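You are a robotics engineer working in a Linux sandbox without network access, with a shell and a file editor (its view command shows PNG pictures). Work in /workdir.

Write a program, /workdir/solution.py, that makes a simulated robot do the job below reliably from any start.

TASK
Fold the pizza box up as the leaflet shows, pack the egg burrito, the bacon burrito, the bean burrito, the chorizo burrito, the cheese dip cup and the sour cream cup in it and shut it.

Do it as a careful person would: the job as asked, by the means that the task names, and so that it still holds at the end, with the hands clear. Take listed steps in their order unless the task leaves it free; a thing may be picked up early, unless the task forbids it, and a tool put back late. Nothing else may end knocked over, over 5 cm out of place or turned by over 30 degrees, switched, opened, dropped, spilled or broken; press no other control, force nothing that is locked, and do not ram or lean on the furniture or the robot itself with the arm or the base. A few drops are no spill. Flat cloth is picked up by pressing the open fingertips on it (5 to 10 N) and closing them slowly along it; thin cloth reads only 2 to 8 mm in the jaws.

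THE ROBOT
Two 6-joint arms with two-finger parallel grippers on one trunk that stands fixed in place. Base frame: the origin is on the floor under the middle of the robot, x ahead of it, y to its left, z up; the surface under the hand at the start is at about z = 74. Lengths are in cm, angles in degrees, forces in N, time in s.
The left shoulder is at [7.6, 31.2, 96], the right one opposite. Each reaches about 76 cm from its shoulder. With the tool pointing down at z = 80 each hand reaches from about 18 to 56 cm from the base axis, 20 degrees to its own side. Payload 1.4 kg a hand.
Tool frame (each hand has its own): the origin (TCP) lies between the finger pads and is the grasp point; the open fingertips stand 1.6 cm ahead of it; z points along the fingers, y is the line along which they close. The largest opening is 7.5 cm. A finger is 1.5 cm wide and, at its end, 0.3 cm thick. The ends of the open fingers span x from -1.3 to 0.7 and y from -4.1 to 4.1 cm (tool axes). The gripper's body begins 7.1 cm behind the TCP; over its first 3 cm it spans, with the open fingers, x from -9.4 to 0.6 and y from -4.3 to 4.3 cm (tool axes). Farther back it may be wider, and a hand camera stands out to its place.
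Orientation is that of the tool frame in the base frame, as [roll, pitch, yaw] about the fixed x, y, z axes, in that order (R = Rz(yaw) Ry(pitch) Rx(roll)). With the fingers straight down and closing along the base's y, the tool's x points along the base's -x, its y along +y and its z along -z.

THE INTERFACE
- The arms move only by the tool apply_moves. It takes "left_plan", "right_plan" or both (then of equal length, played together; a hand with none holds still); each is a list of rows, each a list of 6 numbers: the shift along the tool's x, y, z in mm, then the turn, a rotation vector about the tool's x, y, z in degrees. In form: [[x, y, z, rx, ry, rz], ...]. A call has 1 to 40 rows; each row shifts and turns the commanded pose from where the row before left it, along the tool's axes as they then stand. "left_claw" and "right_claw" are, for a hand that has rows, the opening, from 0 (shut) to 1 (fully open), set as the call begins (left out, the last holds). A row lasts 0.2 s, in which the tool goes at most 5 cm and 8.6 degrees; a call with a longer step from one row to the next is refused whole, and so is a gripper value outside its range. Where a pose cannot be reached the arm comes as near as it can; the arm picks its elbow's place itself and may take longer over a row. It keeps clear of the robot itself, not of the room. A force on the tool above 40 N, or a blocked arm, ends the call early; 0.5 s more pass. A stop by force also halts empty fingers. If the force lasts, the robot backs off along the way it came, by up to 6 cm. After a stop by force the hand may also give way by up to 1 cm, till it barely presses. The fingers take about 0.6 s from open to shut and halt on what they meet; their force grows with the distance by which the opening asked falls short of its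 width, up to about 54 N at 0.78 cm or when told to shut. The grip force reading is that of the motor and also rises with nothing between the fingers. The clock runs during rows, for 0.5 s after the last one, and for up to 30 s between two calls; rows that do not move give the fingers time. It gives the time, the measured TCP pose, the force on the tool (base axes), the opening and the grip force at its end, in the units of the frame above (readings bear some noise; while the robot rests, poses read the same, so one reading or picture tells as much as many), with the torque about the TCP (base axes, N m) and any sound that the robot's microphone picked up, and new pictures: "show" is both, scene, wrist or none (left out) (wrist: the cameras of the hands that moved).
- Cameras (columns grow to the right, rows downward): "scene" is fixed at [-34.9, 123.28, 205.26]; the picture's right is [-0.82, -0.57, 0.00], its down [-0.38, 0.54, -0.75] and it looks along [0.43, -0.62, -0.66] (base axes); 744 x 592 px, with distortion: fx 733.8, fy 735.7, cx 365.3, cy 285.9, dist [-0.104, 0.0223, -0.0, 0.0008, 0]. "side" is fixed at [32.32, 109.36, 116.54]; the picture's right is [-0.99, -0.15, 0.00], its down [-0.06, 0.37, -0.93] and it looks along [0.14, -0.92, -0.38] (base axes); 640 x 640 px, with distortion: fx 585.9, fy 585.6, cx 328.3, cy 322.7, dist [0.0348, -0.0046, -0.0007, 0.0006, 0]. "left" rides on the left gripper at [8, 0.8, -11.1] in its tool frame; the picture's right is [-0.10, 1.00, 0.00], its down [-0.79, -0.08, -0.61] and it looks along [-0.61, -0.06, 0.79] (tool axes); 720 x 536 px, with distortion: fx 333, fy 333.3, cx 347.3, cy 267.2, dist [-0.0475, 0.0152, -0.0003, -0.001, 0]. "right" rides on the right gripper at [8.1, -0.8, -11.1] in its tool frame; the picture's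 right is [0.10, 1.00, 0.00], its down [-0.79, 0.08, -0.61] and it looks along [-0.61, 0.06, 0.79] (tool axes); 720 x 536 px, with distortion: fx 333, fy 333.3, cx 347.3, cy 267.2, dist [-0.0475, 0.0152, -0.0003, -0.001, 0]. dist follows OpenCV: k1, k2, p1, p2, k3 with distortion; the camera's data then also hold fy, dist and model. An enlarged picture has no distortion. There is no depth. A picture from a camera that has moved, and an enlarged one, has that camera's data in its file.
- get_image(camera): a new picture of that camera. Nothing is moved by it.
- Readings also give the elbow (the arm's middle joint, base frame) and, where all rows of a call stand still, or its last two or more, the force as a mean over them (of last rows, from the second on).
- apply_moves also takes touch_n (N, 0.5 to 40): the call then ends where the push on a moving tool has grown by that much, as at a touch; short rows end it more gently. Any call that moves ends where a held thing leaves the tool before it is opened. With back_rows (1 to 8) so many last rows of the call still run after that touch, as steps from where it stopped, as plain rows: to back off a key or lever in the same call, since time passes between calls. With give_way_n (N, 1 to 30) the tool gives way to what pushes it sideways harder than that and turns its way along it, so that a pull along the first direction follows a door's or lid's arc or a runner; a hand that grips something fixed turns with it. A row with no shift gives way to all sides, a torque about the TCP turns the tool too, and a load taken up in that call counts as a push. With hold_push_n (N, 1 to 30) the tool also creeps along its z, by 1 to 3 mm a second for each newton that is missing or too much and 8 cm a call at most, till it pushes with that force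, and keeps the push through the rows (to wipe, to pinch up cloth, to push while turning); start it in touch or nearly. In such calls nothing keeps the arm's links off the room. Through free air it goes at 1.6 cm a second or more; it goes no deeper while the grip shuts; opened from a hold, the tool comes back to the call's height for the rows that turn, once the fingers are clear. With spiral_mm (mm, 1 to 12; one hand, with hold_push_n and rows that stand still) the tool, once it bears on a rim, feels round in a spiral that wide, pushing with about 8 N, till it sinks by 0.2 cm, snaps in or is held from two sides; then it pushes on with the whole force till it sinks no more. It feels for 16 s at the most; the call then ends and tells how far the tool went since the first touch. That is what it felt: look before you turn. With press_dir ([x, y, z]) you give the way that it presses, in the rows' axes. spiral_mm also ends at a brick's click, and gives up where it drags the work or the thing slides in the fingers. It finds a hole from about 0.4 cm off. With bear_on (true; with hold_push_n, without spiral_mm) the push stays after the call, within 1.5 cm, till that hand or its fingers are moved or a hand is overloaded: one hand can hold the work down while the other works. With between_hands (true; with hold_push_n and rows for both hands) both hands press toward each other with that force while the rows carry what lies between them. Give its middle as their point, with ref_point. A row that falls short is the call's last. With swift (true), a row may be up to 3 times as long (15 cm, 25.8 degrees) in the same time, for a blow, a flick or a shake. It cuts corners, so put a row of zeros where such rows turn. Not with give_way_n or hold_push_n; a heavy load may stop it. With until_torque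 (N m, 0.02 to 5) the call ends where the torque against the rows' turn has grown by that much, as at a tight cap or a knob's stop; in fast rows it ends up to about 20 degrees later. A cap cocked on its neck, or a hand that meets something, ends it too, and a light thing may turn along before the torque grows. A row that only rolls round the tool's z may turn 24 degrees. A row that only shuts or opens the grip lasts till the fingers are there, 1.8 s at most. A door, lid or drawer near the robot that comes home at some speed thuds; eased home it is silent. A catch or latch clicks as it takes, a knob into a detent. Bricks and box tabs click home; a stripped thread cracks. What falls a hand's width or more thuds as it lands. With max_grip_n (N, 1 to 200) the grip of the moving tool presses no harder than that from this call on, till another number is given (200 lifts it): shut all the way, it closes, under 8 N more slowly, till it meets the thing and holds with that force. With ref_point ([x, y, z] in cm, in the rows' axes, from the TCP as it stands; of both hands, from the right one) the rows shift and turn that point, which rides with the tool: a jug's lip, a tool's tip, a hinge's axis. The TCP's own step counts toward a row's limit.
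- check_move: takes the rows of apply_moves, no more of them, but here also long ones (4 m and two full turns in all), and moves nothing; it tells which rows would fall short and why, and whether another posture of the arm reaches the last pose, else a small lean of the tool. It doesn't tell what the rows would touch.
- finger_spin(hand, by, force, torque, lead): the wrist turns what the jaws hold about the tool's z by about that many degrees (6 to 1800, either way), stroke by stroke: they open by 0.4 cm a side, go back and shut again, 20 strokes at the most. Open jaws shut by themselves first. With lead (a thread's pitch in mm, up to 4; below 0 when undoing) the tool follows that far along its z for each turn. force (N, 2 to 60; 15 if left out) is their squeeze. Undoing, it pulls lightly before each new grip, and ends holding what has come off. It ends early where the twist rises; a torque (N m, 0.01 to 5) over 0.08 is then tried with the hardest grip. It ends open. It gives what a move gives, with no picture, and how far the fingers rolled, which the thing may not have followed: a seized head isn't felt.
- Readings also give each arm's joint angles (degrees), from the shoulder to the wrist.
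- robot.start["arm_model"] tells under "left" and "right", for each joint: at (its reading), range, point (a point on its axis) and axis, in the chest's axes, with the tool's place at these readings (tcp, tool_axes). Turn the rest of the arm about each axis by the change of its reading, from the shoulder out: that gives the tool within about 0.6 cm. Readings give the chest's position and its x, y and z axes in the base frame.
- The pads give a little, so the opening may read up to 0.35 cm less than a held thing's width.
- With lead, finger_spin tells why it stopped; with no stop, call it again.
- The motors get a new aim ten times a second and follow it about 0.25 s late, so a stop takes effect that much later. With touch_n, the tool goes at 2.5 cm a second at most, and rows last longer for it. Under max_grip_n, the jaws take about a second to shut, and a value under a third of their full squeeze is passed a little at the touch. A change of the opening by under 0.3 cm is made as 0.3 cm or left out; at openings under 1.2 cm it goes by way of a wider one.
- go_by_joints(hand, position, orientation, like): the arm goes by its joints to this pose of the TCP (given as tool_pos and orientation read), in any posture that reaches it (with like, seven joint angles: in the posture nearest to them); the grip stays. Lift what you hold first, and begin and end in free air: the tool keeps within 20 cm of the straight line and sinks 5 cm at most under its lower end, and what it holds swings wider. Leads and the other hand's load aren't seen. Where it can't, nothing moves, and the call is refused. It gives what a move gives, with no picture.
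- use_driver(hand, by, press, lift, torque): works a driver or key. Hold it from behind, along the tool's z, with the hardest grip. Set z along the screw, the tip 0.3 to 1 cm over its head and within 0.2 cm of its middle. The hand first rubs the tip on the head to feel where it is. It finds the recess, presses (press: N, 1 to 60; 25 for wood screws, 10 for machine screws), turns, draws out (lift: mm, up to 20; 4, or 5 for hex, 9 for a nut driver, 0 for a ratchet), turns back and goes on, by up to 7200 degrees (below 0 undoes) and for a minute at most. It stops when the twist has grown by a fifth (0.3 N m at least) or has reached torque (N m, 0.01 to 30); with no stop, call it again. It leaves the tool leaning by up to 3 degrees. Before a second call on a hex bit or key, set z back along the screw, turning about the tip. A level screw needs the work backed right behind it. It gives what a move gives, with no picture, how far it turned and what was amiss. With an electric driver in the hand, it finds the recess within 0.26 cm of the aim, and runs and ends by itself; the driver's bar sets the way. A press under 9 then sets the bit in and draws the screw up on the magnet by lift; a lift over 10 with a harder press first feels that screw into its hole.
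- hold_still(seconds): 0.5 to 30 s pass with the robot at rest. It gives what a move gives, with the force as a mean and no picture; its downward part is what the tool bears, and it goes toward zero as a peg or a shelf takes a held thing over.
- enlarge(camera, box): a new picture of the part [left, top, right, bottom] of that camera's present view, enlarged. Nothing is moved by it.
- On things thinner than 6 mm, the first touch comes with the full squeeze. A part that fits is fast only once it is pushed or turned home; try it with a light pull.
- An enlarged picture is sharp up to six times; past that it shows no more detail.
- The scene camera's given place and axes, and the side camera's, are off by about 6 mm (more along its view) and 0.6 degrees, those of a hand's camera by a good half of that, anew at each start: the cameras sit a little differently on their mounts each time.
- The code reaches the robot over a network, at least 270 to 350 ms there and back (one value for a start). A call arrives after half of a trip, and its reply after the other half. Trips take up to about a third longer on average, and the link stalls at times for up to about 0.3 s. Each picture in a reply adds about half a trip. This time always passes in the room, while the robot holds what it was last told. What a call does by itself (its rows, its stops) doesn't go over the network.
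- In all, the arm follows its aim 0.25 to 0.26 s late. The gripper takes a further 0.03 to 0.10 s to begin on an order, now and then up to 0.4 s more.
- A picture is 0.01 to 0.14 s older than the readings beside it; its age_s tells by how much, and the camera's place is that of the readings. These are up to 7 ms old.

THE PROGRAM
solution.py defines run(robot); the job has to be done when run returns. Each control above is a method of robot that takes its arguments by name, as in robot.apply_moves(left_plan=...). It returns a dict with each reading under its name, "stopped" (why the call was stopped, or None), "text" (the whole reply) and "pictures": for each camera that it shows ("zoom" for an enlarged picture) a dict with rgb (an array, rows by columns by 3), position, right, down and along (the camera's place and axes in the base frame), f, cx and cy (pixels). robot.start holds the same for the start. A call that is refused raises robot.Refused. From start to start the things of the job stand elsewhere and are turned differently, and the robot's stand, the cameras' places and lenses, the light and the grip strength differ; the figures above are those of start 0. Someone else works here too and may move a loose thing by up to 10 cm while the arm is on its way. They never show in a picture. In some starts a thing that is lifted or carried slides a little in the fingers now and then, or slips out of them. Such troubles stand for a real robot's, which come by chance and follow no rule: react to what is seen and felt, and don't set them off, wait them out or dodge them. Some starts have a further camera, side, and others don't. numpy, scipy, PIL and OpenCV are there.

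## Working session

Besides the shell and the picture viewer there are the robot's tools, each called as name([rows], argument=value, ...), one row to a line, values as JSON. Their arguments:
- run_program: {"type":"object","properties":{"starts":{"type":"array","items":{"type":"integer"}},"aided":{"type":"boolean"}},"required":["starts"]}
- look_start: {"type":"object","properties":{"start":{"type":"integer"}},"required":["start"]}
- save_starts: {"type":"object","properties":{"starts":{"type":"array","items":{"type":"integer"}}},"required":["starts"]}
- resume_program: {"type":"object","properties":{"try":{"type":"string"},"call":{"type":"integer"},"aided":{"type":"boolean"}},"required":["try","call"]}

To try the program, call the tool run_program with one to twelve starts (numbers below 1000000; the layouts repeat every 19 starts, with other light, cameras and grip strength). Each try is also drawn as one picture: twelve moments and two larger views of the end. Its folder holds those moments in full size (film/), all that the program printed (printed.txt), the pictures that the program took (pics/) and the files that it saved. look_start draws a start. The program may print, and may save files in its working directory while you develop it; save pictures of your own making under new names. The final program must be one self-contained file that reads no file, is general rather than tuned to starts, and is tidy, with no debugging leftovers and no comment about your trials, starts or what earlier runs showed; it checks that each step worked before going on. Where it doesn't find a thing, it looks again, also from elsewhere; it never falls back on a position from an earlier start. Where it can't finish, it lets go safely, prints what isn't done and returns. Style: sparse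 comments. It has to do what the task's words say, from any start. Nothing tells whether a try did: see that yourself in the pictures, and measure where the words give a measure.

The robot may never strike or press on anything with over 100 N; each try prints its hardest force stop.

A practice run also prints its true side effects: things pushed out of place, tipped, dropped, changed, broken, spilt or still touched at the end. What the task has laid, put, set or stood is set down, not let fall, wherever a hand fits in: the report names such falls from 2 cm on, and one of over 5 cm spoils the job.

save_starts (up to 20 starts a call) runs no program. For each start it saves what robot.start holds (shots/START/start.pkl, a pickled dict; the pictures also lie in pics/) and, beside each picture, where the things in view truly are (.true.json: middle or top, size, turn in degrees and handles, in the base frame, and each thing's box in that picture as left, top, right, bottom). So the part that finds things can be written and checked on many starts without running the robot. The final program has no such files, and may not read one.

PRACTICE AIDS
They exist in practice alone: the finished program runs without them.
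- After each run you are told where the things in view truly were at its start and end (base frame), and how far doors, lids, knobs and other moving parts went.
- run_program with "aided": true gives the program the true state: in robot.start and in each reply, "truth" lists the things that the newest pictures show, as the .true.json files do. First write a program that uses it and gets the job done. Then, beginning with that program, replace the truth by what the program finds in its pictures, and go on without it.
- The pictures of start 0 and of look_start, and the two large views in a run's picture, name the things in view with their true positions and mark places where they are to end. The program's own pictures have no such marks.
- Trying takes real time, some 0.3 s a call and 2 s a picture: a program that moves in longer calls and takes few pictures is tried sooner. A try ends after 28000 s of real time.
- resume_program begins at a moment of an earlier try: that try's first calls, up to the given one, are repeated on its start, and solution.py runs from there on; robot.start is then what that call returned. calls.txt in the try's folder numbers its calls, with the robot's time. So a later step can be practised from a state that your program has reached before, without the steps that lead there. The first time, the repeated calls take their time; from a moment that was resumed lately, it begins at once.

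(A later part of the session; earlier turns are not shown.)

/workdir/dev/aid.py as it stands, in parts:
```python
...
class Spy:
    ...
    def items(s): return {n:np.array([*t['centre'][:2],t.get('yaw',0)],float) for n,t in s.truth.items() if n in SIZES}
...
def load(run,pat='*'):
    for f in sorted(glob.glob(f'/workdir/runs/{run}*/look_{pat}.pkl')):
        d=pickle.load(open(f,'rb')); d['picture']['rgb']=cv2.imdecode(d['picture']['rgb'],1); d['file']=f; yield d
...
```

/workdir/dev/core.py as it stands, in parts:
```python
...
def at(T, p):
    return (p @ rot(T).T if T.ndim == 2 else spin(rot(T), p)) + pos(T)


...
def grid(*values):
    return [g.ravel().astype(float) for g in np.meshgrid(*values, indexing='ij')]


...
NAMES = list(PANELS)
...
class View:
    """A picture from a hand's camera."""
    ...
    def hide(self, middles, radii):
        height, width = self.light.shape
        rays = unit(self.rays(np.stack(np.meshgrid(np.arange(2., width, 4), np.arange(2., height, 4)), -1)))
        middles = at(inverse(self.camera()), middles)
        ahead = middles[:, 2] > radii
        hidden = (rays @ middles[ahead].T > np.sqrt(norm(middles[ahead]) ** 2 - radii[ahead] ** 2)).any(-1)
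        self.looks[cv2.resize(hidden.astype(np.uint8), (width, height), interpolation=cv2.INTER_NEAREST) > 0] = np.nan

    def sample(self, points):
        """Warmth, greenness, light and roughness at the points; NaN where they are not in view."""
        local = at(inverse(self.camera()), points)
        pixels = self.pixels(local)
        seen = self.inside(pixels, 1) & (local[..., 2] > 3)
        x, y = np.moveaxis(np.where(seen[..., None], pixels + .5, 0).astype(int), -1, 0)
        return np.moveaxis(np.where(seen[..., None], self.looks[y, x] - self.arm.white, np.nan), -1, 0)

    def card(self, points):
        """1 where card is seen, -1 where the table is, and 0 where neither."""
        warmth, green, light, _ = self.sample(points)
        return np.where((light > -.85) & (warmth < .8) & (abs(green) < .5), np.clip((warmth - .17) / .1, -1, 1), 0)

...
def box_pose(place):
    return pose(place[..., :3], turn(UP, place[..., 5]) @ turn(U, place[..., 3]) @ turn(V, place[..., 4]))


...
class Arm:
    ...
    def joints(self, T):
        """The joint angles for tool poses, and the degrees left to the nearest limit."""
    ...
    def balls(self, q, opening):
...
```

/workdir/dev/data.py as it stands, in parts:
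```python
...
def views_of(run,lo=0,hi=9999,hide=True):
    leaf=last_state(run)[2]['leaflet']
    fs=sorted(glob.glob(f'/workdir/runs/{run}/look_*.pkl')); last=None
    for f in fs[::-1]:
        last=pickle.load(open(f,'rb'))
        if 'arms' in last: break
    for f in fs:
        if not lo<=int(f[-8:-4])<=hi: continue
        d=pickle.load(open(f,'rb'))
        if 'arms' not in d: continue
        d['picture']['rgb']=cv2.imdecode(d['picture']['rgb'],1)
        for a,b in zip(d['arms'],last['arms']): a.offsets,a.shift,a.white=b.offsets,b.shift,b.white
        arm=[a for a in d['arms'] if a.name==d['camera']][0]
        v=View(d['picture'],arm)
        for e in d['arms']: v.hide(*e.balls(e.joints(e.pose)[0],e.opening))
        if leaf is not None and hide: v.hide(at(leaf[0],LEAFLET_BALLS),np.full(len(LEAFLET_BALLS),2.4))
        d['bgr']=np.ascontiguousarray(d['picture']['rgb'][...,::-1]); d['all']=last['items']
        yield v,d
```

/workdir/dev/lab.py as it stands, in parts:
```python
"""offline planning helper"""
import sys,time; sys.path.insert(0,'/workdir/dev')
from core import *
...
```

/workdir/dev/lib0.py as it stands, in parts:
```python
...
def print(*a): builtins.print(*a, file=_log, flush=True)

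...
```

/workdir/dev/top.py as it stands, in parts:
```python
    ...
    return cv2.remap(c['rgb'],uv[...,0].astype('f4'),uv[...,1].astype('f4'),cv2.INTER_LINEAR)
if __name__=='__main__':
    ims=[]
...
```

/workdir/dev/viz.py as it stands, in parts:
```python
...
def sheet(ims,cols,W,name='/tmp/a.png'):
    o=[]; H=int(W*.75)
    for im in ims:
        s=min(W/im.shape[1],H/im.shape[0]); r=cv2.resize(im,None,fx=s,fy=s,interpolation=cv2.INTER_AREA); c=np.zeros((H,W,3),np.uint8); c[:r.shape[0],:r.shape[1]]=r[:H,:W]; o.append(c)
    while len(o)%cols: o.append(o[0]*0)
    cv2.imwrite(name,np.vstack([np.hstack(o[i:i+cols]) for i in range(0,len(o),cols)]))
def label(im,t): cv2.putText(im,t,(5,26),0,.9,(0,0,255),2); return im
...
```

```bash
cd /workdir; cat dev/src/6_hands.py dev/src/7_tray.py
```

```text
# ---------------------------------------------------------------- handling card

# Points along the edges of the two shut fingers.
SHUT_FINGERS = np.array([(x, side * (.3 + .3 * back), 1.6 - back) for back in np.arange(0, 6, .5)
                         for x in (.55, -1. - .25 * back - .07 * back ** 2) for side in (-1, 1)])
# Where the fingers push on a panel, how far they overfold it, and with how many newtons at most.
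SWEEPS = {'near side': ((-3, 4.3), 158, 13), 'far side': ((3, 4.3), 158, 13),
          'near wing': ((13.5, 3.1), 165, 16), 'far wing': ((-13.5, 3.1), 165, 16)}
# Where a panel may be pinched, from which slants and cants, and the angles between which it is turned.
PINCHES = {'near wing': ([(17.2, 2.7)], (-90, -75, -60, -45, -30), (0, -12, 12), 45, 105),
           'far wing': ([(-17.2, 2.7)], (90, 75, 60, 45, 30), (0, -12, 12), 45, 105),
           'flap': ([(0, 2.5), (-4, 2.5), (4, 2.5)], (0, -20, 20, -40, 40), (0, -12, 12), 0, 105),
           **{ear: ([(3.4 * side, 3.9)], np.array([-90, -82, -98, -74, -106]) * side, (0,), -45, 148)
              for ear, side in zip(EARS, (1, -1, -1, 1))}}


def at_rest(angle):
    """Where a crease springs back to from this angle."""
    return .62 * angle - 10


class Hands(Eyes):
    """Ways of holding, shifting and creasing the card."""

    def frames_of(self, panel, angles):
        states = np.tile(self.angles, (len(angles), 1))
        states[:, NAMES.index(panel)] = angles
        return self.box @ panel_frames(states)[:, NAMES.index(panel)]

    def press_way(self, arm, alongs, newtons, avoid=(), blocks=()):
        """The way of a shut hand that holds the card down, clear of the other hand's poses; earlier places are preferred."""
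        R, lean = stances()
        v, u = grid(alongs, (0, -4, 4))
        spots = at(self.box, np.column_stack([u, v, u * 0 + .3]))
        ways = touch(spots[:, None, None] + np.outer([7, 0], UP), R[:, None]).reshape(-1, 2, 4, 4)
        cost = lean * .02 + abs(v - alongs[0])[:, None] * .25
        best, score = self.choose(arm, ways, cost.ravel(), np.outer([0, -newtons], UP), others=avoid, free=2, blocks=blocks)
        return score, ways[best]

    def press(self, arm, plan, newtons):
        way = self.viable(arm, plan)
        self.travel(arm, way[0], 0)
        self.move(arm, [pose(UP * 1.2) @ way[1], pose(UP * -.5) @ way[1], arm.pushing(way[1], -UP * newtons)], (1, 4, 7))
        return way[1]

    def lift_off(self, arm, opening=None, height=6.):
        """Stop pushing, let go and back away upward."""
        here = arm.pose
        self.move(arm, here, 3)
        if opening is not None:
            self.set_grip(arm, opening)
        outward = turn(UP, arm.bearing(pos(here))) @ V
        lean = np.arange(0, 31, 5.)
        ways = pose(pos(here) + UP * height * np.array([[.5], [1]]), turn(-outward, np.outer(lean, [.5, 1])) @ rot(here))
        room = self.own_room(arm, ways, arm.opening, None)[0].min(1)
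        self.move(arm, ways[(np.minimum(room, .5) - lean * .01).argmax()])

    def wall_way(self, arm, walls, alongs, moves=(), others=None):
        """The way of a hand that pinches one of the standing walls from above and can follow the moves."""
        spots = [(self.frames_of(wall, [self.angle(wall)])[0], along * (1 if wall == 'near side' else -1))
                 for wall in walls for along in alongs]
        which, sign, lean = grid(range(len(spots)), (90, -90), range(-42, 43, 7))
        point = np.array([at(frame, np.array([along, 3.5, 0])) for frame, along in spots])[which.astype(int)]
        heading = np.array([yaw_of(frame) for frame, _ in spots])[which.astype(int)]
        grips = pose(point, upright(heading + 90 + sign) @ turn(V, lean))
        ways = np.array([pose(UP * 6), np.eye(4), *moves]) @ grips[:, None]
        best, score = self.choose(arm, ways, abs(lean) * .02 + which % len(alongs) * .1, -UP * 8,
                                  others=others, opening=4., skip=[*walls, *FRONT[1:]])
        return score, ways[best]

    def grip_wall(self, arm, plan):
        way = self.viable(arm, plan)
        self.travel(arm, way[0], 4.)
        grip = self.aim(arm, way)[1]
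        self.move(arm, grip, 4)
        self.move(arm, grip, 6, 0, 25)
        if arm.opening < .08:
            raise Failed('the fingers missed the wall')
        return grip

    def box_room(self, spots):
        """How far the card keeps from the leaflet and the loose things at these spots."""
        points = at(flat(*np.transpose(spots))[:, None], at(panel_frames(self.angles)[EDGE_PANEL], EDGE_POINT)[::3])
        return min(block_gap(points, 0, block).min() for block in [self.leaflet, *self.item_blocks()])

    def best_spot(self, spots, merit):
        """The spot for the box where merit() is highest. Earlier spots are preferred; if all are poor, others round them are tried."""
        def score(spot):
            self.place = place_of(spot)
            room = self.box_room([spot])
            if room < least or self.box_room(np.linspace(here, spot, 5)) < least:
                return room - 999
            tried = self.misses > 1 and norm((spot - here) / [1, 1, 2]) < 3
            return merit() + min(room, 3) * .5 + min(self.inland(spot) - 9, 0) - tried

        place, here = self.place, self.spot
        least, free = min(.5, self.box_room([here]) - .3), np.ptp(spots, axis=0) > 0
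        scores = [score(spot) - i / len(spots) for i, spot in enumerate(spots)]
        for reach in ((6, 10, 18), (6, 10, 18), (2, 3, 5)):
            if max(scores) < -4:
                more = spots[np.argmax(scores)] + self.random.uniform(-1, 1, (150, 3)) * reach * free
                spots, scores = np.vstack([spots, more]), scores + [score(spot) - 1 for spot in more]
        self.place = place
        return spots[int(np.argmax(scores))]

    def carry(self, arm, spot, newtons=0):
        """Move the box, held by a wall, to the spot and bear down on it."""
        grips = flat(*np.linspace(self.spot, spot, 4).T) @ inverse(self.box) @ arm.pose
        self.move(arm, [*(pose(UP * .3) @ grips), arm.pushing(grips[-1], -UP * newtons)], speed=1.5, swing=2.)
        self.place = place_of(spot)

    def drag(self, shift):
        """Slide the card over the table under the fingertips."""
        plans = {arm: self.press_way(arm, (4, 0, 9, 20), 10) for arm in self.arms}
        arm = max(self.arms, key=lambda a: min(plans[a][0], self.own_room(a, pose(shift) @ plans[a][1][1], 0, [])[0]))
        self.park(self.other(arm))
        start = self.press(arm, plans[arm], 10)
        self.move(arm, arm.pushing(pose(shift) @ start, unit(shift) * 4.3 - UP * 10), speed=.8)
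        self.place[:2] += pos(arm.pose)[:2] - pos(start)[:2]
        self.lift_off(arm)
        self.inspect(arm)

    def shift_box(self, spot):
        """Take the box by a standing wall and move it to the spot; with no wall to take, drag it."""
        if norm((spot - self.spot) / [1, 1, 2]) < 1.2:
            return
        walls = [wall for wall in ('front', *SIDES) if self.angle(wall) > (80 if wall == 'front' else 55)]
        moves = flat(*np.linspace(self.spot, spot, 3)[1:].T) @ inverse(self.box)
        plans = {arm: self.wall_way(arm, walls, (0, 5, -5), moves, []) if walls else (-99, None) for arm in self.arms}
        arm = max(self.arms, key=lambda a: plans[a][0])
        if plans[arm][0] < -20:
            return self.drag((spot - self.spot) * [1, 1, 0])
        self.park(self.other(arm))
        self.grip_wall(arm, plans[arm])
        self.carry(arm, spot)
        self.lift_off(arm, 4.)
        self.inspect(arm)

    def arrange(self, merit, spots):
        """Shift the box to one of the spots if the next step has too little room where it is."""
        if merit() < -2 or self.misses % 3 == 2:
            self.shift_box(self.best_spot(spots, merit))

    def against(self, panel, angles, spot, R):
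        """Poses (by stance, then by angle) in which the shut fingers lie against the panel's outer face."""
        frames = self.frames_of(panel, angles)
        local = np.swapaxes(rot(frames), -1, -2) @ R[:, None]
        points = (SHUT_FINGERS - TIP) @ np.swapaxes(local, -1, -2) + [*spot, 0]
        outline = OUTLINES[NAMES.index(panel)]
        side, offset = np.roll(outline, -1, 0) - outline, points[..., None, :2] - outline
        over = (side[:, 0] * offset[..., 1] - side[:, 1] * offset[..., 0] > 0).all(-1)
        depth = np.where(over, points[..., 2], 0).max(-1) + CARD
        return frames @ touch(np.array([*spot, 0]) - UP * depth[..., None], local), frames[:, :3, 2]

    def sweep_way(self, arm, panel, others=None):
        """The way of a shut hand that comes down behind the panel and overfolds it, and the panel's normals."""
        spot, last, _ = SWEEPS[panel]
        R, lean = stances((0, 10, 20, 30, 40), 15)
        facing = R[:, :, 0] @ self.frames_of(panel, [90])[0, :3, 2]
        cost = lean * .02 - facing + 3 * abs(R[:, :, 2] @ self.box[:3, 1] + .4 * arm.side)
        ways, normals = self.against(panel, np.linspace(max(self.angle(panel), 55), last, 10), spot, R)
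        ways[:, :2, 2, 3] += np.maximum(TABLE + 1.5 - at(ways[:, :2], TIP)[..., 2], 0)
        entry = pose(unit(normals[0] * [1, 1, 0]) * -1.6 + np.outer([4.5, 0], UP))
        ways = np.concatenate([entry @ ways[:, :1], ways], 1)
        forces = np.vstack([np.zeros((2, 3)), normals * np.array([1, 1.5, 2, 2.5, 3, 3.5, 4.5, 6, 9, 13])[:, None]])
        best, score = self.choose(arm, ways, cost, forces, others=others, skip=[panel])
        return score, ways[best], normals

    def overfold(self, arm, panel):
        """Push the panel far past upright, harder wherever the hand lags, so that it springs back to upright."""
        *plan, normals = self.sweep_way(arm, panel)
        way = self.viable(arm, plan)
        self.travel(arm, way[0], 0)
        way = self.aim(arm, way, PANELS[panel][0])
        self.settle(arm, way[1])
        step, astray, newtons, most = 0, np.zeros(3), 1., SWEEPS[panel][2]
        for _ in range(24):
            self.move(arm, arm.within(arm.pushing(pose(astray) @ way[step + 2], normals[step] * newtons)), 2)
            miss = at(way[step + 2], TIP) - at(arm.pose, TIP)
            lag = miss @ normals[step]
            astray = np.clip(astray + .5 * (miss - lag * normals[step]), -1.5, 1.5)
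            if lag < (.2 if step == 9 else .8) or newtons >= most:
                if step == 9:
                    break
                step += 1
            newtons = np.clip(newtons + min(lag * 1.5, 2), 0, most)
        self.move(arm, way[[-4, -6, -8]], 2)
        self.lift_off(arm, height=7.)
        self.expect(panel, 87)

    def pinch_way(self, arm, panel, others=None):
        """The way of a hand that takes the panel by its faces and turns it: in, round, back and out."""
        spots, slants, cants, first, top = PINCHES[panel]
        first = max(first, self.angle(panel))
        which, slant, sign, cant = grid(range(len(spots)), slants, (90, -90), cants)
        R = turn(UP, slant) @ turn(U, 90 + cant) @ turn(UP, sign + 90)
        grips = touch(np.array([(*spot, 0) for spot in spots])[which.astype(int)], R, TIP * .6)
        angles = np.linspace(first, top, 7)
        ways = self.frames_of(panel, [first, first, *angles[1:], at_rest(top), at_rest(top)]) @ grips[:, None]
        lying = self.frames_of(panel, [self.angle(panel)] * 2) @ grips[:, None]
        ways[:, :2] = touch(at(lying, TIP * .6), rot(ways[:, :2]), TIP * .6)
        ways[:, [0, -1]] = ways[:, [0, -1]] @ pose(UP * -5)
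        best, score = self.choose(arm, ways, abs(slant - slants[0]) * .02 + abs(cant) * .05 + which * .1,
                                  others=others, opening=1., skip=[panel], free=6)
        return score, ways[best]

    def pinch_fold(self, arm, panel):
        way = self.viable(arm, self.pinch_way(arm, panel))
        self.travel(arm, way[0], 6.3 if panel in WINGS else 4.5)
        way = self.aim(arm, way, PANELS[panel][0])
        self.move(arm, way[1], 4)
        self.move(arm, way[1], 6, 0, 20 if panel in EARS else 40)
        if arm.opening < .08:
            self.set_grip(arm, 4.)
            self.move(arm, way[0], 3)
            if panel in EARS:
                # An ear that stands over card shows no outline, so it may be farther in than it looks.
                self.expect(panel, 62 if self.angle(panel) < 45 else 20)
            raise Failed(f'the fingers missed the {panel}')
        self.expect(panel, at_rest(PINCHES[panel][-1]))
        self.move(arm, way[2:-2], 2)
        self.move(arm, [*way[-4:-6:-1], way[-2]])
        self.set_grip(arm, 2.5)
        self.move(arm, way[-1], 3)


class Astride:
    """An open hand set across a crease. Points are in the crease's frame (along, outward, up) and place one fingertip."""

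    def __init__(self, arm, crease, sign, lean, outer=False):
        self.arm, self.crease, self.sign, self.lean = arm, crease, sign, lean
        self.R = turn(UP, 90 - 90 * sign) @ DOWN @ turn(V, lean)
        self.corner, self.side = -.3 - .7 * np.sign(lean), sign if outer else -sign

    def finger(self, width, share=1.):
        return np.stack(np.broadcast_arrays(self.corner, self.side * width / 2 * share, 1.6), -1)

    def pose(self, point, width, roll):
        return self.crease @ touch(point, turn(U, roll) @ self.R, self.finger(width))

    def loaded(self, point, width, roll, down, inward=0., share=1.):
        force = rot(self.crease) @ (0, -inward, -down)
        return self.arm.pushing(self.pose(point, width, roll), force, self.finger(width, share))

    def point(self, like=None):
        """Where the fingertip is, at the height of an earlier point if one is given."""
        point = at(inverse(self.crease) @ self.arm.pose, self.finger(self.arm.opening))
        return point if like is None else np.array([*point[:2], like[2]])
# ---------------------------------------------------------------- folding the tray

WALL = 5.55
HEEL = np.array([-9.4, 0, -7.1])
FLAT_SPOT, TRAY_SPOT = np.array([38, 0, 0.]), np.array([39, -11, 0.])


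def near_spots(spot, *changes):
    return spot + np.column_stack(grid(*changes))


class Tray(Hands):
    """The leaflet's steps up to the locked front wall."""

    def wedge_plan(self, arm, wall):
        along, sign, lean = grid((0, -3.5, 3.5, -7, 7), (1, -1), range(-30, 31, 5))
        crease = self.frames_of(wall, [0])[0]
        hands = Astride(arm, crease @ pose(np.outer(along, U)), sign, lean)
        steps = ((4, 6.4, -12, 0), (.3, 6.4, -12, 3), (0, 5.85, -3, 25), (0, 5.5, 18, 24), (0, 5.2, 45, 9), (0, 0, 0, 8), (0, 0, 45, 5))
        ways = np.stack([hands.pose(UP * high, width, roll) for high, width, roll, _ in steps], 1)
        spots = np.stack([hands.finger(step[1]) for step in steps], 1)
        overhang = np.maximum(1.5 - self.inland(at(hands.crease, V * (WALL + 1))), 0)
        cost = np.maximum(abs(lean) * .03, abs(lean) * .15 - .6) + abs(along) * .1 + overhang * 10 + 30 * (overhang > .7)
        best, score = self.choose(arm, ways, cost, np.outer([step[3] for step in steps], -UP), spots,
                                  others=[], opening=5., skip=[wall, 'base'])
        return score, Astride(arm, crease @ pose(U * along[best]), sign[best], lean[best])

    def catch_edge(self, hand):
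        """Bring the outer fingertip against the wall's edge and press both down. Gives the roll at which they bear alike."""
        arm, width, point = hand.arm, WALL + .9, np.array([0, WALL + .95, -CARD])
        outer = Astride(arm, hand.crease, hand.sign, hand.lean, True)
        self.travel(arm, outer.pose(point + UP * 4, width, -12), width)
        hand.crease = outer.crease = self.aim(arm, hand.crease)
        self.move(arm, outer.pose(point + UP * 1.2, width, -12), 3)
        point[:2] += .7 * (point - outer.point())[:2]
        self.move(arm, [outer.pose(point - UP * .7, width, -12), outer.loaded(point - UP * .4, width, -12, 3)], (6, 2))
        point, sink = outer.point(), 0.
        for step in range(1, 8):
            self.move(arm, outer.loaded(point - V * min(.6 * step, 1.8) - UP * sink, width, -12, 3, .8 * step), 3)
            _, out, up = outer.point() - point
            if out < -1.5:
                break
            sink += max(up - .05, 0)
        roll, outer_bore = -6., False
        point = outer.point() + width * (UP * sin(6) - V)
        for rows in (8, *[1] * 11):
            self.move(arm, hand.loaded(point, width, roll, 25, 2, 0), rows)
            twist = hand.sign * arm.twist[0]
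            if twist > -.1 and outer_bore:
                break
            outer_bore |= twist < -.3
            if roll < -17:
                raise Failed('the outer finger found nothing to bear on')
            change = -2. if not outer_bore else 1.2 if twist < -.55 else .5
            roll += change
            point -= UP * sin(change) * width / 2
        return point, roll - max(0, twist - .1)

    def wedge(self, hand):
        """Raise a flat wall: pin its crease with one finger and lever its edge up with the other, then pinch and fold it."""
        arm = hand.arm
        point, level = self.catch_edge(hand)
        self.move(arm, hand.loaded(point, WALL + .7, level, 25, 2, 0), 4, 0, 7)
        point, width, roll = hand.point(point), arm.opening, 27
        self.move(arm, [hand.loaded(point, width, level, 25, 3, .1), hand.loaded(point + V * .2, width - .2, level + 3, 25, 4),
                        hand.loaded(point + V * (width - WALL), WALL, level + roll, 24, 3)], (3, 5, 8), 0, 15)
        home = point[1]
        for width, squeeze in ((7.2, 17), *[(6.2, 24)] * 4):
            point = hand.point(point)
            back = V * np.clip(point[1] - home + roll / 40, 0, 2.5)
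            self.move(arm, [hand.loaded(point - back, width, level + roll, 14, -1), hand.loaded(point - back, width, level - 2, 20)],
                      (2, roll // 7 + 1), width, 200)
            point = hand.point(point)
            self.move(arm, hand.loaded(point, 5.4, level, 23), 3, 0, squeeze)
            if arm.opening < 1.5:
                break
            if arm.opening > 5.6:
                point = hand.point(point)
                self.move(arm, hand.loaded(point + V * .4, 5.3, level, 23, 1), 3, 5., 200)
            point, width, roll = hand.point(point), arm.opening + .25, 45
            self.move(arm, [hand.loaded(point, width, level + 18, 21), hand.loaded(point, width, level + roll, 14, -1)], (5, 7), 0, squeeze)
            if arm.grip < 4 or arm.opening < 3.9:
                break
        self.move(arm, hand.loaded(hand.point(point), 0, level + 45, 12), 4, 0, 40)
        point = hand.point(point)
        self.move(arm, [hand.loaded(point, 0, level + 49, 5), hand.pose(point, 0, level)], (4, 8))
        self.lift_off(arm, 5.5)

    def side_wall(self):
        """Raise one of the side walls that still lie flat."""
        def plan():
            plans = [(*self.wedge_plan(arm, wall), wall) for wall in lying for arm in self.arms]
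            return max(plans, key=lambda one: min(one[0], 0) + .2 * one[0] + (one[2] == SIDES[0]))

        lying = [wall for wall in SIDES if self.angle(wall) < 50]
        yaws = (0, 12, -12, 24, -24) if len(lying) == 1 else self.spot[2:]
        self.arrange(lambda: plan()[0], near_spots(FLAT_SPOT, (0, -2.5, 2.5, -5, 5, 7, 9, 11, 13), (0, -4, 5), yaws))
        score, hand, wall = plan()
        self.viable(hand.arm, (score, None))
        self.park(self.other(hand.arm))
        self.wedge(hand)
        self.expect(wall, 40)
        self.inspect(hand.arm, wall)

    def square_up(self, panels):
        """Overfold side walls or front ears while the other hand holds the card down."""
        arm, holder = self.right, self.left
        alongs, newtons = ((7, 9, 13.4, 19), 25) if panels[0] in SIDES else ((19, 25, 13.4), 14)
        way_of, fold = (self.sweep_way, self.overfold) if panels[0] in SIDES else (self.pinch_way, self.pinch_fold)
        spots = near_spots(FLAT_SPOT, (0, -2.5, 2.5), (0, -4, 4), (0, 8, -8))
        self.arrange(lambda: min(way_of(arm, panel, [])[0] for panel in panels), spots)
        sweeps = [T for panel in panels for T in way_of(arm, panel, [])[1][1::2]]
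        swept = [block for angle in (105, 130, 155) for block in self.panel_blocks(
            ['base', *FRONT, *LID], np.where(np.isin(NAMES, panels), angle, self.angles))]
        plan = self.press_way(holder, alongs, newtons, sweeps, swept)
        self.park(arm)
        self.press(holder, plan, newtons)
        for panel in panels:
            fold(arm, panel)
        self.lift_off(holder)
        self.park(holder)
        self.inspect(arm, *panels)

    def front_way(self, arm, steps, alongs, leans, outer):
        """A hand across the front crease, and its way through the steps: outward, up, opening, roll, force outward and up."""
        along, sign, lean = grid(alongs, (1, -1), leans)
        crease = self.frames_of('front', [0])[0]
        hands = Astride(arm, crease @ pose(np.outer(along, U)), sign, lean, outer)
        ways = np.stack([hands.pose((0, out, up), width, -roll) for out, up, width, roll, *_ in steps], 1)
        spots = np.stack([hands.finger(step[2]) for step in steps], 1)
        forces = np.array([(0, *step[4:]) for step in steps]) @ rot(crease).T
        skip = FRONT + FRONT_EARS * (not outer)
        best, score = self.choose(arm, ways, abs(lean) * .04, forces, spots, others=[], opening=6., skip=skip, free=6)
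        return score, arm.pushing(ways[best], forces, spots[best])

    def hold_side(self, holder, avoid, moves=()):
        return self.grip_wall(holder, self.wall_way(holder, SIDES, (5, 8), moves, list(avoid)))

    def front_wall(self):
        """Tip the blank to get a finger under the front wall, and raise it."""
        arm, holder = self.right, self.left
        steps = [(15, 7, 7, 45, 0, 0), (13.4, 1.6, 7, 45, 0, 0), (9.8, 1.6, 7, 45, -1.5, 0)]
        steps += [(radius * cos(angle), radius * sin(angle), 7, 45,
                   -along * cos(angle) - across * sin(angle), across * cos(angle) - along * sin(angle))
                  for angle, radius, along, across in ((20, 9.5, 1, 2.5), (30, 8.8, .7, 3), (40, 8, .5, 3.5), (55, 7.3, 0, 4),
                                                       (70, 6.9, 0, 4.5), (82, 6.7, 0, 4.5), (91, 6.7, 0, 4.5))]
        way = self.viable(arm, self.front_way(arm, steps + [(9, 6.2, 7, 45, 0, 0), (14, 9, 7, 45, 0, 0)], (0,), range(-30, 31, 10), True))
        self.park(arm)
        grip = self.hold_side(holder, way[3::3], [pose(UP * 6)])
        self.travel(arm, way[0], 7.)
        way = self.aim(arm, way)
        self.move(arm, way[1], 4)
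        self.move(holder, pose(UP * 6) @ grip, 6)
        self.move(arm, way[2], 6)
        self.move(holder, [grip, holder.pushing(grip, -UP * 12)], (6, 5))
        self.move(arm, way[3:-2], 4)
        self.move(arm, way[-2:], (6, 2))
        self.expect('front', 46)
        self.lift_off(holder, 4.)
        self.park(holder)
        self.inspect(arm, *FRONT)

    def pull_front(self):
        """Raise a front wall that has fallen flat, by its inner wall."""
        arm, holder = self.right, self.left
        rims = at(self.frames_of('front', np.linspace(self.angle('front'), 100, 7)), V * 5.5)
        moves = pose(rims - rims[0])
        plan = self.wall_way(arm, ['inner'], (0,), moves, [])
        self.park(arm)
        self.press(holder, self.press_way(holder, (13.4, 19, 25), 20, list(self.viable(arm, plan))), 20)
        self.move(arm, arm.pushing(moves @ self.grip_wall(arm, plan), self.box[:3, 1] * 4), 4)
        self.move(arm, moves[2] @ plan[1][1], 4)
        self.lift_off(arm, 5., 8.)
        for panel, angle in zip(FRONT, (44, 25, 20)):
            self.expect(panel, angle)
        self.lift_off(holder)
        self.park(holder)
        self.inspect(arm, *FRONT)

    def over_steps(self):
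        """Steps for the inner finger that stands the front wall up and rolls the inner wall over into the tray."""
        def step(front, fold, newtons):
            out, up = 5.8 * cos(front) + 4.6 * cos(front + fold), 5.8 * sin(front) + 4.6 * sin(front + fold)
            return (out - .3, up, np.interp(fold, (105, 150), (6.6, 4.5)), 15 - max(fold - 90, 0) * .15,
                    -newtons * sin(front + fold), newtons * cos(front + fold))

        front, fold = self.angle('front'), min(self.angle('top') + self.angle('inner'), 90)
        steps = [step(*x) for x in zip(np.linspace(front - 16, 88, 4), [fold] * 4, (0, 1, 2, 3))]
        steps += [step(90, angle, 4.7) for angle in np.linspace(fold + 15, 150, 9)]
        return [(steps[0][0] + 2, steps[0][1] + 5, *steps[0][2:]), *steps]

    def roll_way(self, arm):
        return self.front_way(arm, self.over_steps() + [(-.8, 2.2, .9, 0, 0, 0)], (5.5,), (24,), False)

    def roll_over(self, arm):
        """Roll the inner wall down into the tray. Gives the pose for pinching it on."""
        for _ in range(5):
            way = self.viable(arm, self.roll_way(arm))
            self.travel(arm, way[0], 6.6)
            way = self.aim(arm, way)
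            for part, opening in ((slice(1, -4), 6.6), (slice(-4, -2), 5.6), (slice(-2, -1), 4.5)):
                self.move(arm, way[part], 3, opening)
            _, v, height = at(inverse(self.box) @ arm.pose, TIP)
            if v < -12.2:
                raise Failed('the inner wall slipped past the finger')
            if height < 4.9:
                return way[-1]
            # While its creases are stiff it lands on the ears; they get out of its way once the wall has sprung back.
            retreat = np.outer((0, -2, -11), self.box[:3, 1]) + np.outer((0, 7 - height, 7.5 - height), UP)
            self.move(arm, pose(retreat) @ arm.pose, (3, 3, 8))
            for panel, angle in zip(FRONT, (54, 35, np.interp(height, (4.9, 5.8), (48, 14)))):
                self.expect(panel, angle)
        raise Failed('the inner wall does not go down')

    def lock_front(self):
        """Roll the inner wall over the ears, pinch it on, and press its tabs into their slots with the heel of the hand."""
        arm, holder = self.right, self.left
        self.arrange(lambda: self.roll_way(arm)[0], near_spots(FLAT_SPOT, (0, -2.5, 2.5), (0, -4), (0, 8, -8)))
        way = self.viable(arm, self.roll_way(arm))
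        self.park(arm)
        self.press(holder, self.press_way(holder, (13.4, 19, 25), 20, list(way[4::3])), 20)
        pinch, self.clicks = self.roll_over(arm), 0
        seat = pose(UP * (TABLE + 5.7 - at(pinch, HEEL)[2])) @ pinch
        for most in (23, 26, 28):
            with suppress(Failed):
                self.move(arm, pinch, 8, 0, 25)
                self.move(arm, pinch, 5, .75, 200)
                for newtons, squeeze in ((8, 20), (16, 16), (most, 12)):
                    self.move(arm, arm.within(arm.pushing(seat, -UP * newtons, HEEL)), 5, .75, squeeze)
                self.set_grip(arm, 2.)
            if self.clicks > 1:
                break
        self.lift_off(arm, 4.)
        for panel in FRONT:
            self.expect(panel, 90)
        self.lift_off(holder)
        self.park(holder)
        self.inspect(arm, *FRONT)
```

```bash
cd /workdir; cat > /tmp/shutev.py <<'EOF'
import sys,glob,pickle,os
sys.path.insert(0,'/workdir/dev')
from lab import *
from viz import sheet,label
def looks(d,lo,hi):
    for f in sorted(glob.glob(d+'/look_*.pkl')):
        n=int(f[-8:-4])
        if lo<n<=hi:
            x=pickle.load(open(f,'rb'))
            if 'arms' not in x: continue
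            x['picture']['rgb']=cv2.imdecode(x['picture']['rgb'],1); yield x
def mkview(x):
    arm=[a for a in x['arms'] if a.name==x['camera']][0]
    v=View(x['picture'],arm)
    for each in x['arms']: v.hide(*each.balls(each.joints(each.pose)[0],each.opening))
    v.rgb=x['picture']['rgb']; return v
def cases():
    for d in sorted(glob.glob('/workdir/runs/08[0-8]_*')):
        for f in sorted(glob.glob(d+'/insp_*.pkl')):
            n0,n1,panels,before,truth,both=pickle.load(open(f,'rb'))
            if tuple(panels)==('lid','flap'):
                yield d,n0,n1,before,truth
if __name__=='__main__':
    ims=[]
    for d,n0,n1,before,truth in cases():
        L=list(looks(d,n0,n1)); V_=[mkview(x) for x in L]
        box=box_pose(before[0])
        pts=at(box,np.column_stack(grid(np.arange(-7,7.1,.7),np.arange(-7,7.1,.7),[5.8])))
        out=[]
        for v in V_:
            c=v.card(pts); w=v.sample(pts); seen=np.isfinite(w[0])
            out.append(f'seen={seen.mean():.2f} card={(c>.5)[seen].mean():.2f} rough={np.nanmean(w[3]):.4f} {np.nanmean(w[3]>.015):.2f}')
        print(os.path.basename(d),n1,'true lid',truth[1][NAMES.index('lid')],out)
        ims.append(label(np.ascontiguousarray(V_[0].rgb[...,::-1]),os.path.basename(d)))
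    sheet(ims[-12:],4,360)
EOF
python3 /tmp/shutev.py
```

```text
080_start1 840 true lid 94.0 ['seen=1.00 card=0.96 rough=0.0266 0.54', 'seen=1.00 card=0.98 rough=0.0280 0.60']
080_start10 654 true lid 93.9 ['seen=1.00 card=0.94 rough=0.0256 0.54', 'seen=1.00 card=0.99 rough=0.0269 0.59']
080_start12 796 true lid 54.1 ['seen=1.00 card=0.09 rough=0.0517 0.99', 'seen=1.00 card=0.12 rough=0.0566 0.97', 'seen=1.00 card=0.14 rough=0.0514 0.95']
080_start12 836 true lid 51.2 ['seen=1.00 card=0.24 rough=0.0362 0.79', 'seen=1.00 card=0.28 rough=0.0317 0.81', 'seen=1.00 card=0.42 rough=0.0401 0.75', 'seen=0.98 card=0.55 rough=0.0335 0.54']
080_start18 611 true lid 57.7 ['seen=1.00 card=0.07 rough=0.0497 0.93', 'seen=1.00 card=0.03 rough=0.0481 0.97', 'seen=1.00 card=0.44 rough=0.0380 0.63']
080_start18 648 true lid 72.5 ['seen=1.00 card=0.04 rough=0.0519 0.99', 'seen=1.00 card=0.03 rough=0.0552 0.98', 'seen=1.00 card=0.52 rough=0.0315 0.60']
080_start4 845 true lid 94.0 ['seen=1.00 card=0.95 rough=0.0269 0.60', 'seen=1.00 card=0.95 rough=0.0260 0.63']
080_start5 814 true lid 93.8 ['seen=1.00 card=0.98 rough=0.0239 0.61', 'seen=1.00 card=0.99 rough=0.0244 0.56']
080_start6 751 true lid 93.7 ['seen=1.00 card=1.00 rough=0.0260 0.57', 'seen=1.00 card=0.92 rough=0.0262 0.57']
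080_start8 755 true lid 93.8 ['seen=1.00 card=0.98 rough=0.0286 0.66', 'seen=1.00 card=0.98 rough=0.0275 0.62']
083_start19 892 true lid 94.0 ['seen=1.00 card=0.95 rough=0.0272 0.56', 'seen=1.00 card=1.00 rough=0.0278 0.71']
083_start22 800 true lid 94.0 ['seen=1.00 card=0.98 rough=0.0201 0.52', 'seen=1.00 card=1.00 rough=0.0194 0.59']
083_start26 864 true lid 93.5 ['seen=1.00 card=0.98 rough=0.0228 0.54', 'seen=1.00 card=1.00 rough=0.0216 0.60']
083_start30 747 true lid 94.0 ['seen=1.00 card=0.95 rough=0.0253 0.54', 'seen=1.00 card=0.98 rough=0.0260 0.59']
083_start31 805 true lid 94.0 ['seen=1.00 card=0.98 rough=0.0243 0.53', 'seen=1.00 card=0.98 rough=0.0246 0.58']
083_start32 915 true lid 94.0 ['seen=1.00 card=0.98 rough=0.0205 0.50', 'seen=1.00 card=0.99 rough=0.0191 0.51']
083_start33 759 true lid 94.0 ['seen=1.00 card=0.97 rough=0.0245 0.57', 'seen=1.00 card=0.97 rough=0.0258 0.59']
083_start34 779 true lid 94.0 ['seen=1.00 card=0.98 rough=0.0239 0.53', 'seen=1.00 card=1.00 rough=0.0216 0.62']
083_start36 850 true lid 93.7 ['seen=1.00 card=1.00 rough=0.0198 0.56', 'seen=1.00 card=1.00 rough=0.0213 0.56']
084_start20 823 true lid 93.9 ['seen=1.00 card=0.94 rough=0.0250 0.55', 'seen=1.00 card=1.00 rough=0.0240 0.67']
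084_start21 828 true lid 94.0 ['seen=1.00 card=0.97 rough=0.0258 0.54', 'seen=1.00 card=0.95 rough=0.0268 0.60']
084_start23 727 true lid 94.0 ['seen=1.00 card=0.98 rough=0.0221 0.52', 'seen=1.00 card=0.98 rough=0.0217 0.54']
084_start24 800 true lid 94.0 ['seen=1.00 card=0.98 rough=0.0248 0.57', 'seen=1.00 card=0.98 rough=0.0259 0.59']
084_start27 728 true lid 94.0 ['seen=1.00 card=0.99 rough=0.0198 0.57', 'seen=1.00 card=0.98 rough=0.0212 0.56']
084_start28 758 true lid 93.7 ['seen=1.00 card=0.97 rough=0.0269 0.58', 'seen=1.00 card=0.98 rough=0.0270 0.71']
084_start29 762 true lid 93.7 ['seen=1.00 card=0.98 rough=0.0244 0.59', 'seen=1.00 card=0.94 rough=0.0262 0.60']
084_start35 773 true lid 94.0 ['seen=1.00 card=0.98 rough=0.0261 0.56', 'seen=1.00 card=0.97 rough=0.0277 0.61']
084_start37 765 true lid 94.0 ['seen=1.00 card=0.98 rough=0.0241 0.60', 'seen=1.00 card=0.99 rough=0.0254 0.58']
084_start38 844 true lid 94.0 ['seen=1.00 card=0.96 rough=0.0267 0.56', 'seen=1.00 card=0.97 rough=0.0279 0.62']
084_start52 757 true lid 94.0 ['seen=1.00 card=0.98 rough=0.0226 0.55', 'seen=1.00 card=1.00 rough=0.0220 0.56']
088_start1014 526 true lid 46.0 ['seen=1.00 card=0.06 rough=0.0490 0.93', 'seen=1.00 card=0.10 rough=0.0465 0.97']
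```

View /tmp/a.png

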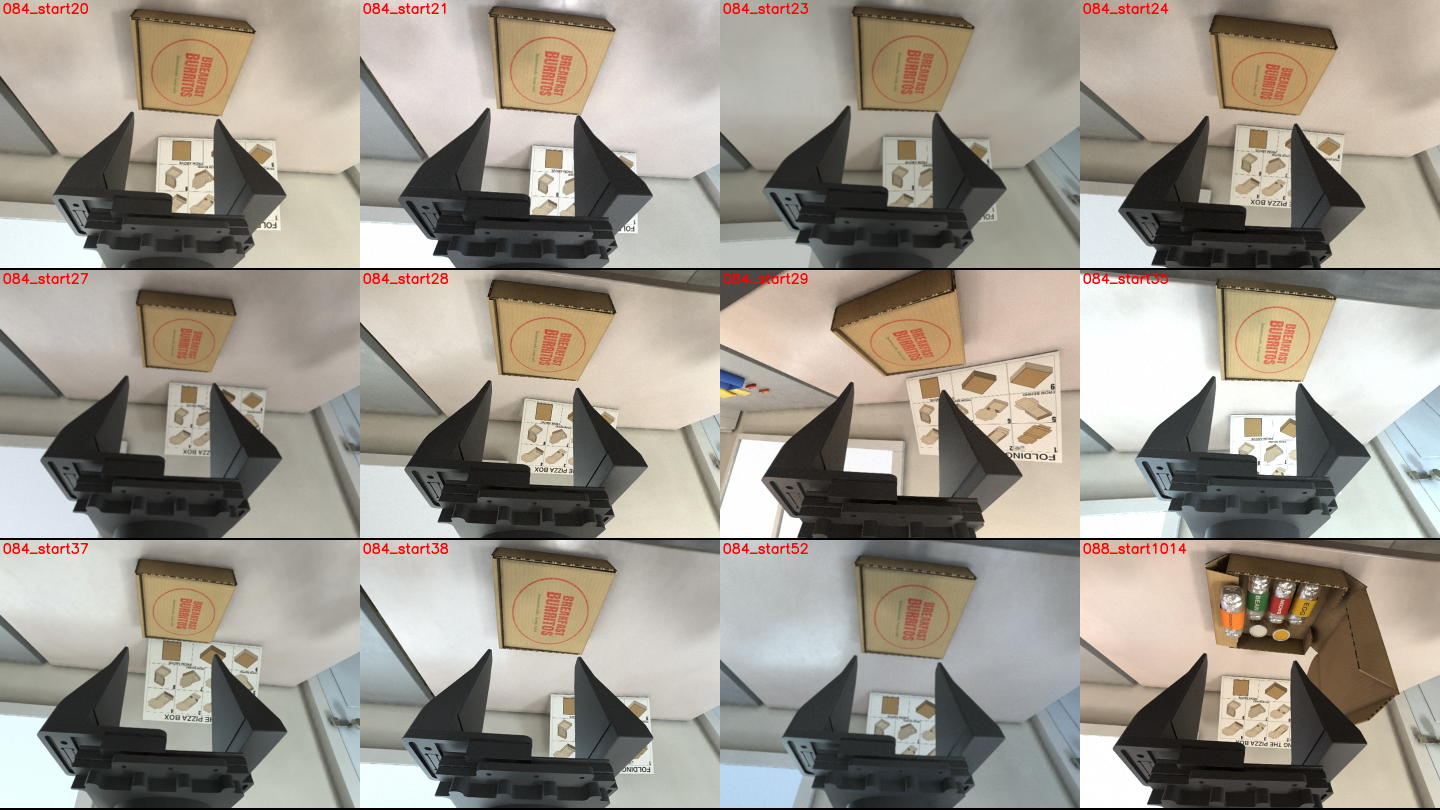

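```bash
cd /workdir; ls runs/088_start1014 | grep -v '^look_\|^insp_'; ls runs/087_start1014 | grep -v '^look_\|^insp_'; cat dev/full_driver.py; python3 - <<'EOF'
import sys,pickle; sys.path.insert(0,'/workdir/dev')
from aid import *
x=pickle.load(open('/workdir/dev/st1014.pkl','rb')); print(type(x)); print(x if not isinstance(x,dict) else {k:(v if k!='arms' else [a.__dict__ for a in v]) for k,v in x.items() if k not in('bare',)})
EOF
head -c 5000 runs/087_start1014/log.txt; echo; echo ------; grep -v '^#[0-9]* [a-z_]*:[0-9]*<' runs/088_start1014/log.txt | head -30 | cut -c1-260; echo; grep -n 'PRINT\|GAVE\|STEP' runs/084_start25/log.txt | tail -20
```

```text
calls.txt
film
film.png
log.txt
pics
printed.txt
solution.py
state.pkl
text.txt
calls.txt
film
film.png
log.txt
pics
printed.txt
solution.py
state.pkl
text.txt
import sys; sys.path.insert(0,'/workdir/dev')
from aid import *
def run(robot):
    s=J(robot); s.peek=('shut','roll_over'); s.peek_cam='scene'; s.show=(*FRONT,*LID,*BACK_EARS); s.most={'locking':6,'folding':3,'shutting':2,'raising':12}; s.limit=2900
    s.stages('explore','fold_tray','fold_lid','fill','close')
<class 'dict'>
resumed without state
START [ 37.8 -11.8   2. ] t0 fs=89 ns=89 top=84 nw=51
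   choose pinch_way l 1.6 z=[0.01, -0.81, -0.59] x=[-0.7, 0.41, -0.58]
#4 travel:860 [[ 37.8 -11.8   2. ] t0 fs=89 top=84]<pinch_fold:1302 l tip=[12.6 35.8  9.5] F=[-0.1 -0.  -0.1] w=6.29 g=0
#5 AIM l [(361, 69)] [ 39.  -12.6   2. ] b=[ 0.   0.1 -0.1] fs=90 ns=90 ffe=90 fbe=90 nfe=90 nbe=90 front=90 top=90 inner=90 back=16 nw=52 | TRUE [ 37.8 -11.8   2. ] t0 fs=89 ffe=90 nfe=90 front=90 top=84 inner=97
#7 pinch_fold:1304 [[ 37.8 -11.8   2. ] t0 fs=89 top=84]<run:16 l tip=[12.4 32.1  5.9] F=[-0.1 -0.2  0.2] w=6.29 g=0
#9 pinch_fold:1305 [[ 37.7 -12.    2. ] t0 fs=89 top=84 fw=42]<run:16 l tip=[11.7 31.9  6.3] F=[ 0.9 -1.  -2.6] w=0.70 g=40
#11 pinch_fold:1314 [[ 37.4 -12.2   4. ] t0 top=84 lid=9 fw=102]<run:16 l tip=[ 7.2 31.4  7.9] F=[ 5.1 -4.2 -3. ] w=0.49 g=43
#13 pinch_fold:1315 [[ 37.5 -12.3   4. ] t0 fs=89 top=84 fw=56]<run:16 l tip=[ 9.9 31.2  8.6] F=[ 3.1 -1.1 -1.9] w=0.44 g=40
#15 set_grip:751 [[ 37.5 -12.2   4. ] t0 fs=89 ns=89 top=84 fw=52]<pinch_fold:1316 l tip=[11.1 31.3  8.4] F=[ 0.5 -0.2 -0.7] w=2.52 g=0
#17 pinch_fold:1317 [[ 37.5 -12.2   4. ] t0 fs=89 ns=89 top=84 fw=52]<run:16 l tip=[11.  35.4 10.7] F=[-0.4  0.1  0.2] w=2.52 g=0
#19 travel:860 [[ 37.5 -12.2   4. ] t0 fs=89 ns=89 fbe=91 top=84]<overlook:1075 l tip=[-5.4 23.5 30.8] F=[ 0.  -0.5 -1.7] w=7.49 g=0
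#22 travel:860 [[ 37.5 -12.2   4. ] t0 fs=89 ns=89 top=84 fw=52]<overlook:1075 l tip=[ 6.4 26.  20.8] F=[-0.2  0.6  0.9] w=7.49 g=0
#23 LOOK l [(309, 2), (277, 2)] [ 38.7 -11.6   5.3] b=[ 0.  -0.  -0.2] fs=90 ns=90 ffe=90 fbe=89 nfe=90 nbe=90 front=90 top=90 inner=90 back=4 fw=51 nw=52 | TRUE [ 37.5 -12.2   4. ] t0 fs=89 ns=89 ffe=90 fbe=91 nfe=90 front=90 top=84 inner=97 fw=52

------
resumed without state
STAGE first #1 t=1220
   choose pinch_way l 1.6 z=[0.01, -0.81, -0.59] x=[-0.7, 0.41, -0.58]
#3 AIM l [(348, 79)] [ 39.  -12.6   2. ] b=[ 0.   0.1 -0.1] fs=90 ns=90 ffe=90 fbe=90 nfe=90 nbe=90 front=90 top=90 inner=90 back=16 nw=52 | TRUE [ 37.8 -11.8   2. ] t0 fs=89 ffe=90 nfe=90 front=90 top=84 inner=97
#13 LOOK l [(311, 2), (243, 4)] [ 38.8 -11.6   4.9] b=[ 0.  -0.  -0.2] fs=90 ns=90 ffe=90 fbe=89 nfe=90 nbe=90 front=90 top=90 inner=90 back=6 fw=49 nw=52 | TRUE [ 37.5 -12.2   4. ] t0 fs=89 ns=89 ffe=90 fbe=91 nfe=90 front=90 top=84 inner=97 fw=51
STAGE rest #13 t=1252
STEP folding the flap #13 t=1252 cpu=13
   spot [ 39. -15.  -8.]
#18 LOOK l [(235, 0), (320, 2)] [ 39.8 -13.9  -6.8] b=[-0.  -0.  -0.3] fs=90 ns=90 ffe=90 fbe=90 nfe=90 nbe=90 front=90 top=90 inner=90 back=6 fw=48 nw=50 | TRUE [ 38.5 -14.3  -8. ] t0 fs=89 ns=89 ffe=90 fbe=91 nfe=90 nbe=90 front=90 top=84 inner=97 lid=-2
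   choose pinch_way l 0.3 z=[0.23, -0.93, -0.3] x=[-0.97, -0.23, -0.03]
   choose pinch_way l 0.3 z=[0.23, -0.93, -0.3] x=[-0.97, -0.23, -0.03]
#21 AIM l [(167, 14)] [ 40.  -13.8  -6.6] b=[-0.  -0.  -0.1] fs=90 ns=90 ffe=90 fbe=90 nfe=90 nbe=90 front=90 top=90 inner=90 back=5 fw=51 nw=50 | TRUE [ 38.5 -14.3  -8. ] t0 fs=89 ns=89 ffe=90 front=90 top=84 inner=97 lid=-2
#31 LOOK l [(357, 3), (334, 9)] [ 40.  -13.9  -6.8] b=[ 0.  -0.  -0.2] fs=90 ns=90 ffe=90 fbe=90 nfe=90 nbe=90 front=90 top=90 inner=90 back=5 fw=53 nw=52 flap=56 | TRUE [ 38.5 -14.4  -8. ] t0 fs=89 ns=89 ffe=90 fbe=91 nbe=90 front=90 top=84 inner=97
   spot [ 39. -11.   0.]
#36 LOOK l [(249, 4), (340, 0)] [ 39.  -12.4  -0.5] b=[ 0. -0.  0.] fs=90 ns=90 ffe=90 fbe=90 nfe=90 nbe=90 front=90 top=90 inner=90 back=5 fw=52 nw=52 flap=56 | TRUE [ 37.6 -12.9  -2. ] t0 fs=89 ns=89 ffe=90 fbe=91 nfe=90 nbe=90 front=90 top=84 inner=97 nw=51
STEP squaring the wings #41 t=1333 cpu=24
   choose sweep_way l 1.3 z=[-0.32, -0.56, -0.77] x=[-0.1, 0.82, -0.56]
   choose sweep_way l 2.7 z=[0.25, -0.43, -0.87] x=[-0.97, -0.06, -0.25]
   choose lid_press_way r 1.1 z=[0.0, 0.21, -0.98] x=[-1.0, 0.0, 0.0]
   choose sweep_way l 1.3 z=[-0.32, -0.56, -0.77] x=[-0.1, 0.82, -0.56]
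   choose sweep_way l 2.7 z=[0.25, -0.43, -0.87] x=[-0.97, -0.06, -0.25]
   choose lid_press_way r 1.1 z=[0.0, 0.21, -0.98] x=[-1.0, 0.0, 0.0]
   choose sweep_way l 1.3 z=[-0.32, -0.56, -0.77] x=[-0.1, 0.82, -0.56]
   choose sweep_way l 2.7 z=[0.25, -0.43, -0.87] x=[-0.97, -0.06, -0.25]
   choose lid_press_way r 1.1 z=[0.0, 0.21, -0.98] x=[-1.0, 0.0, 0.0]
   choose sweep_way l 1.3 z=[-0.32, -0.56, -0.77] x=[-0.1, 0.82, -0.56]
#46 AIM l [(244, 44)] [ 38.7 -12.9   0.4] b=[0.  0.  0.3] fs=90 ns=90 ffe=90 fbe=90 nfe=90 nbe=90 front=90 top=90 inner=90 back=5 fw=52 nw=51 flap=56 | TRUE [ 37.6 -13.1  -1. ] t2 ns=89 fbe=91 nbe=90 back=2 fw=51 nw=51 flap=58
   choose sweep_way l 2.7 z=[0.25, -0.43, -0.87] x=[-0.97, -0.06, -0.25]
#79 AIM l [(111, 1)] [ 38.4 -13.   -2.8] b=[ 0.   0.  -0.1] fs=90 ns=90 ffe=90 fbe=89 nfe=90 nbe=90 front=90 top=90 inner=90 back=5 fw=49 nw=87 flap=56 | TRUE [ 37.1 -13.4  -4. ] t2 ns=89 fbe=91 nbe=90 back=2 fw=51 nw=79 flap=58
#106 LOOK l [(339, 4), (357, 4)] [ 39.8 -12.9   8.7] b=[ 0.  -0.  -0.1] fs=90 ns=90 ffe=90 fbe=90 nfe=90 nbe=90 front=90 top=90 inner=90 fw=55 nw=80 flap=57 | TRUE [ 38.6 -13.5   7. ] t0 ns=89 ffe=90 fbe=91 nbe=90 front=90 top=82 inner=97 fw=56 nw=79 flap=58

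35:STEP clearing the table #48 t=126 cpu=28
52:STEP clearing the table #63 t=167 cpu=37
72:STEP raising the side walls #81 t=206 cpu=44
110:STEP raising the side walls #111 t=276 cpu=48
165:STEP moving the box #158 t=388 cpu=57
182:STEP squaring the side walls #172 t=422 cpu=60
263:STEP folding the front ears #244 t=583 cpu=91
287:PRINT folding the front ears: the right hand has no room
294:STEP folding the front ears #266 t=654 cpu=100
305:PRINT folding the front ears: the right hand has no room
312:STEP folding the front ears #276 t=693 cpu=107
323:PRINT folding the front ears: the right hand has no room
330:STEP folding the front ears #286 t=729 cpu=114
331:GAVE UP folding the front ears #286Traceback (most recent call last):
  File "<stdin>", line 3, in <module>
AttributeError: 'str' object has no attribute '__dict__'. Did you mean: '__dir__'?
```

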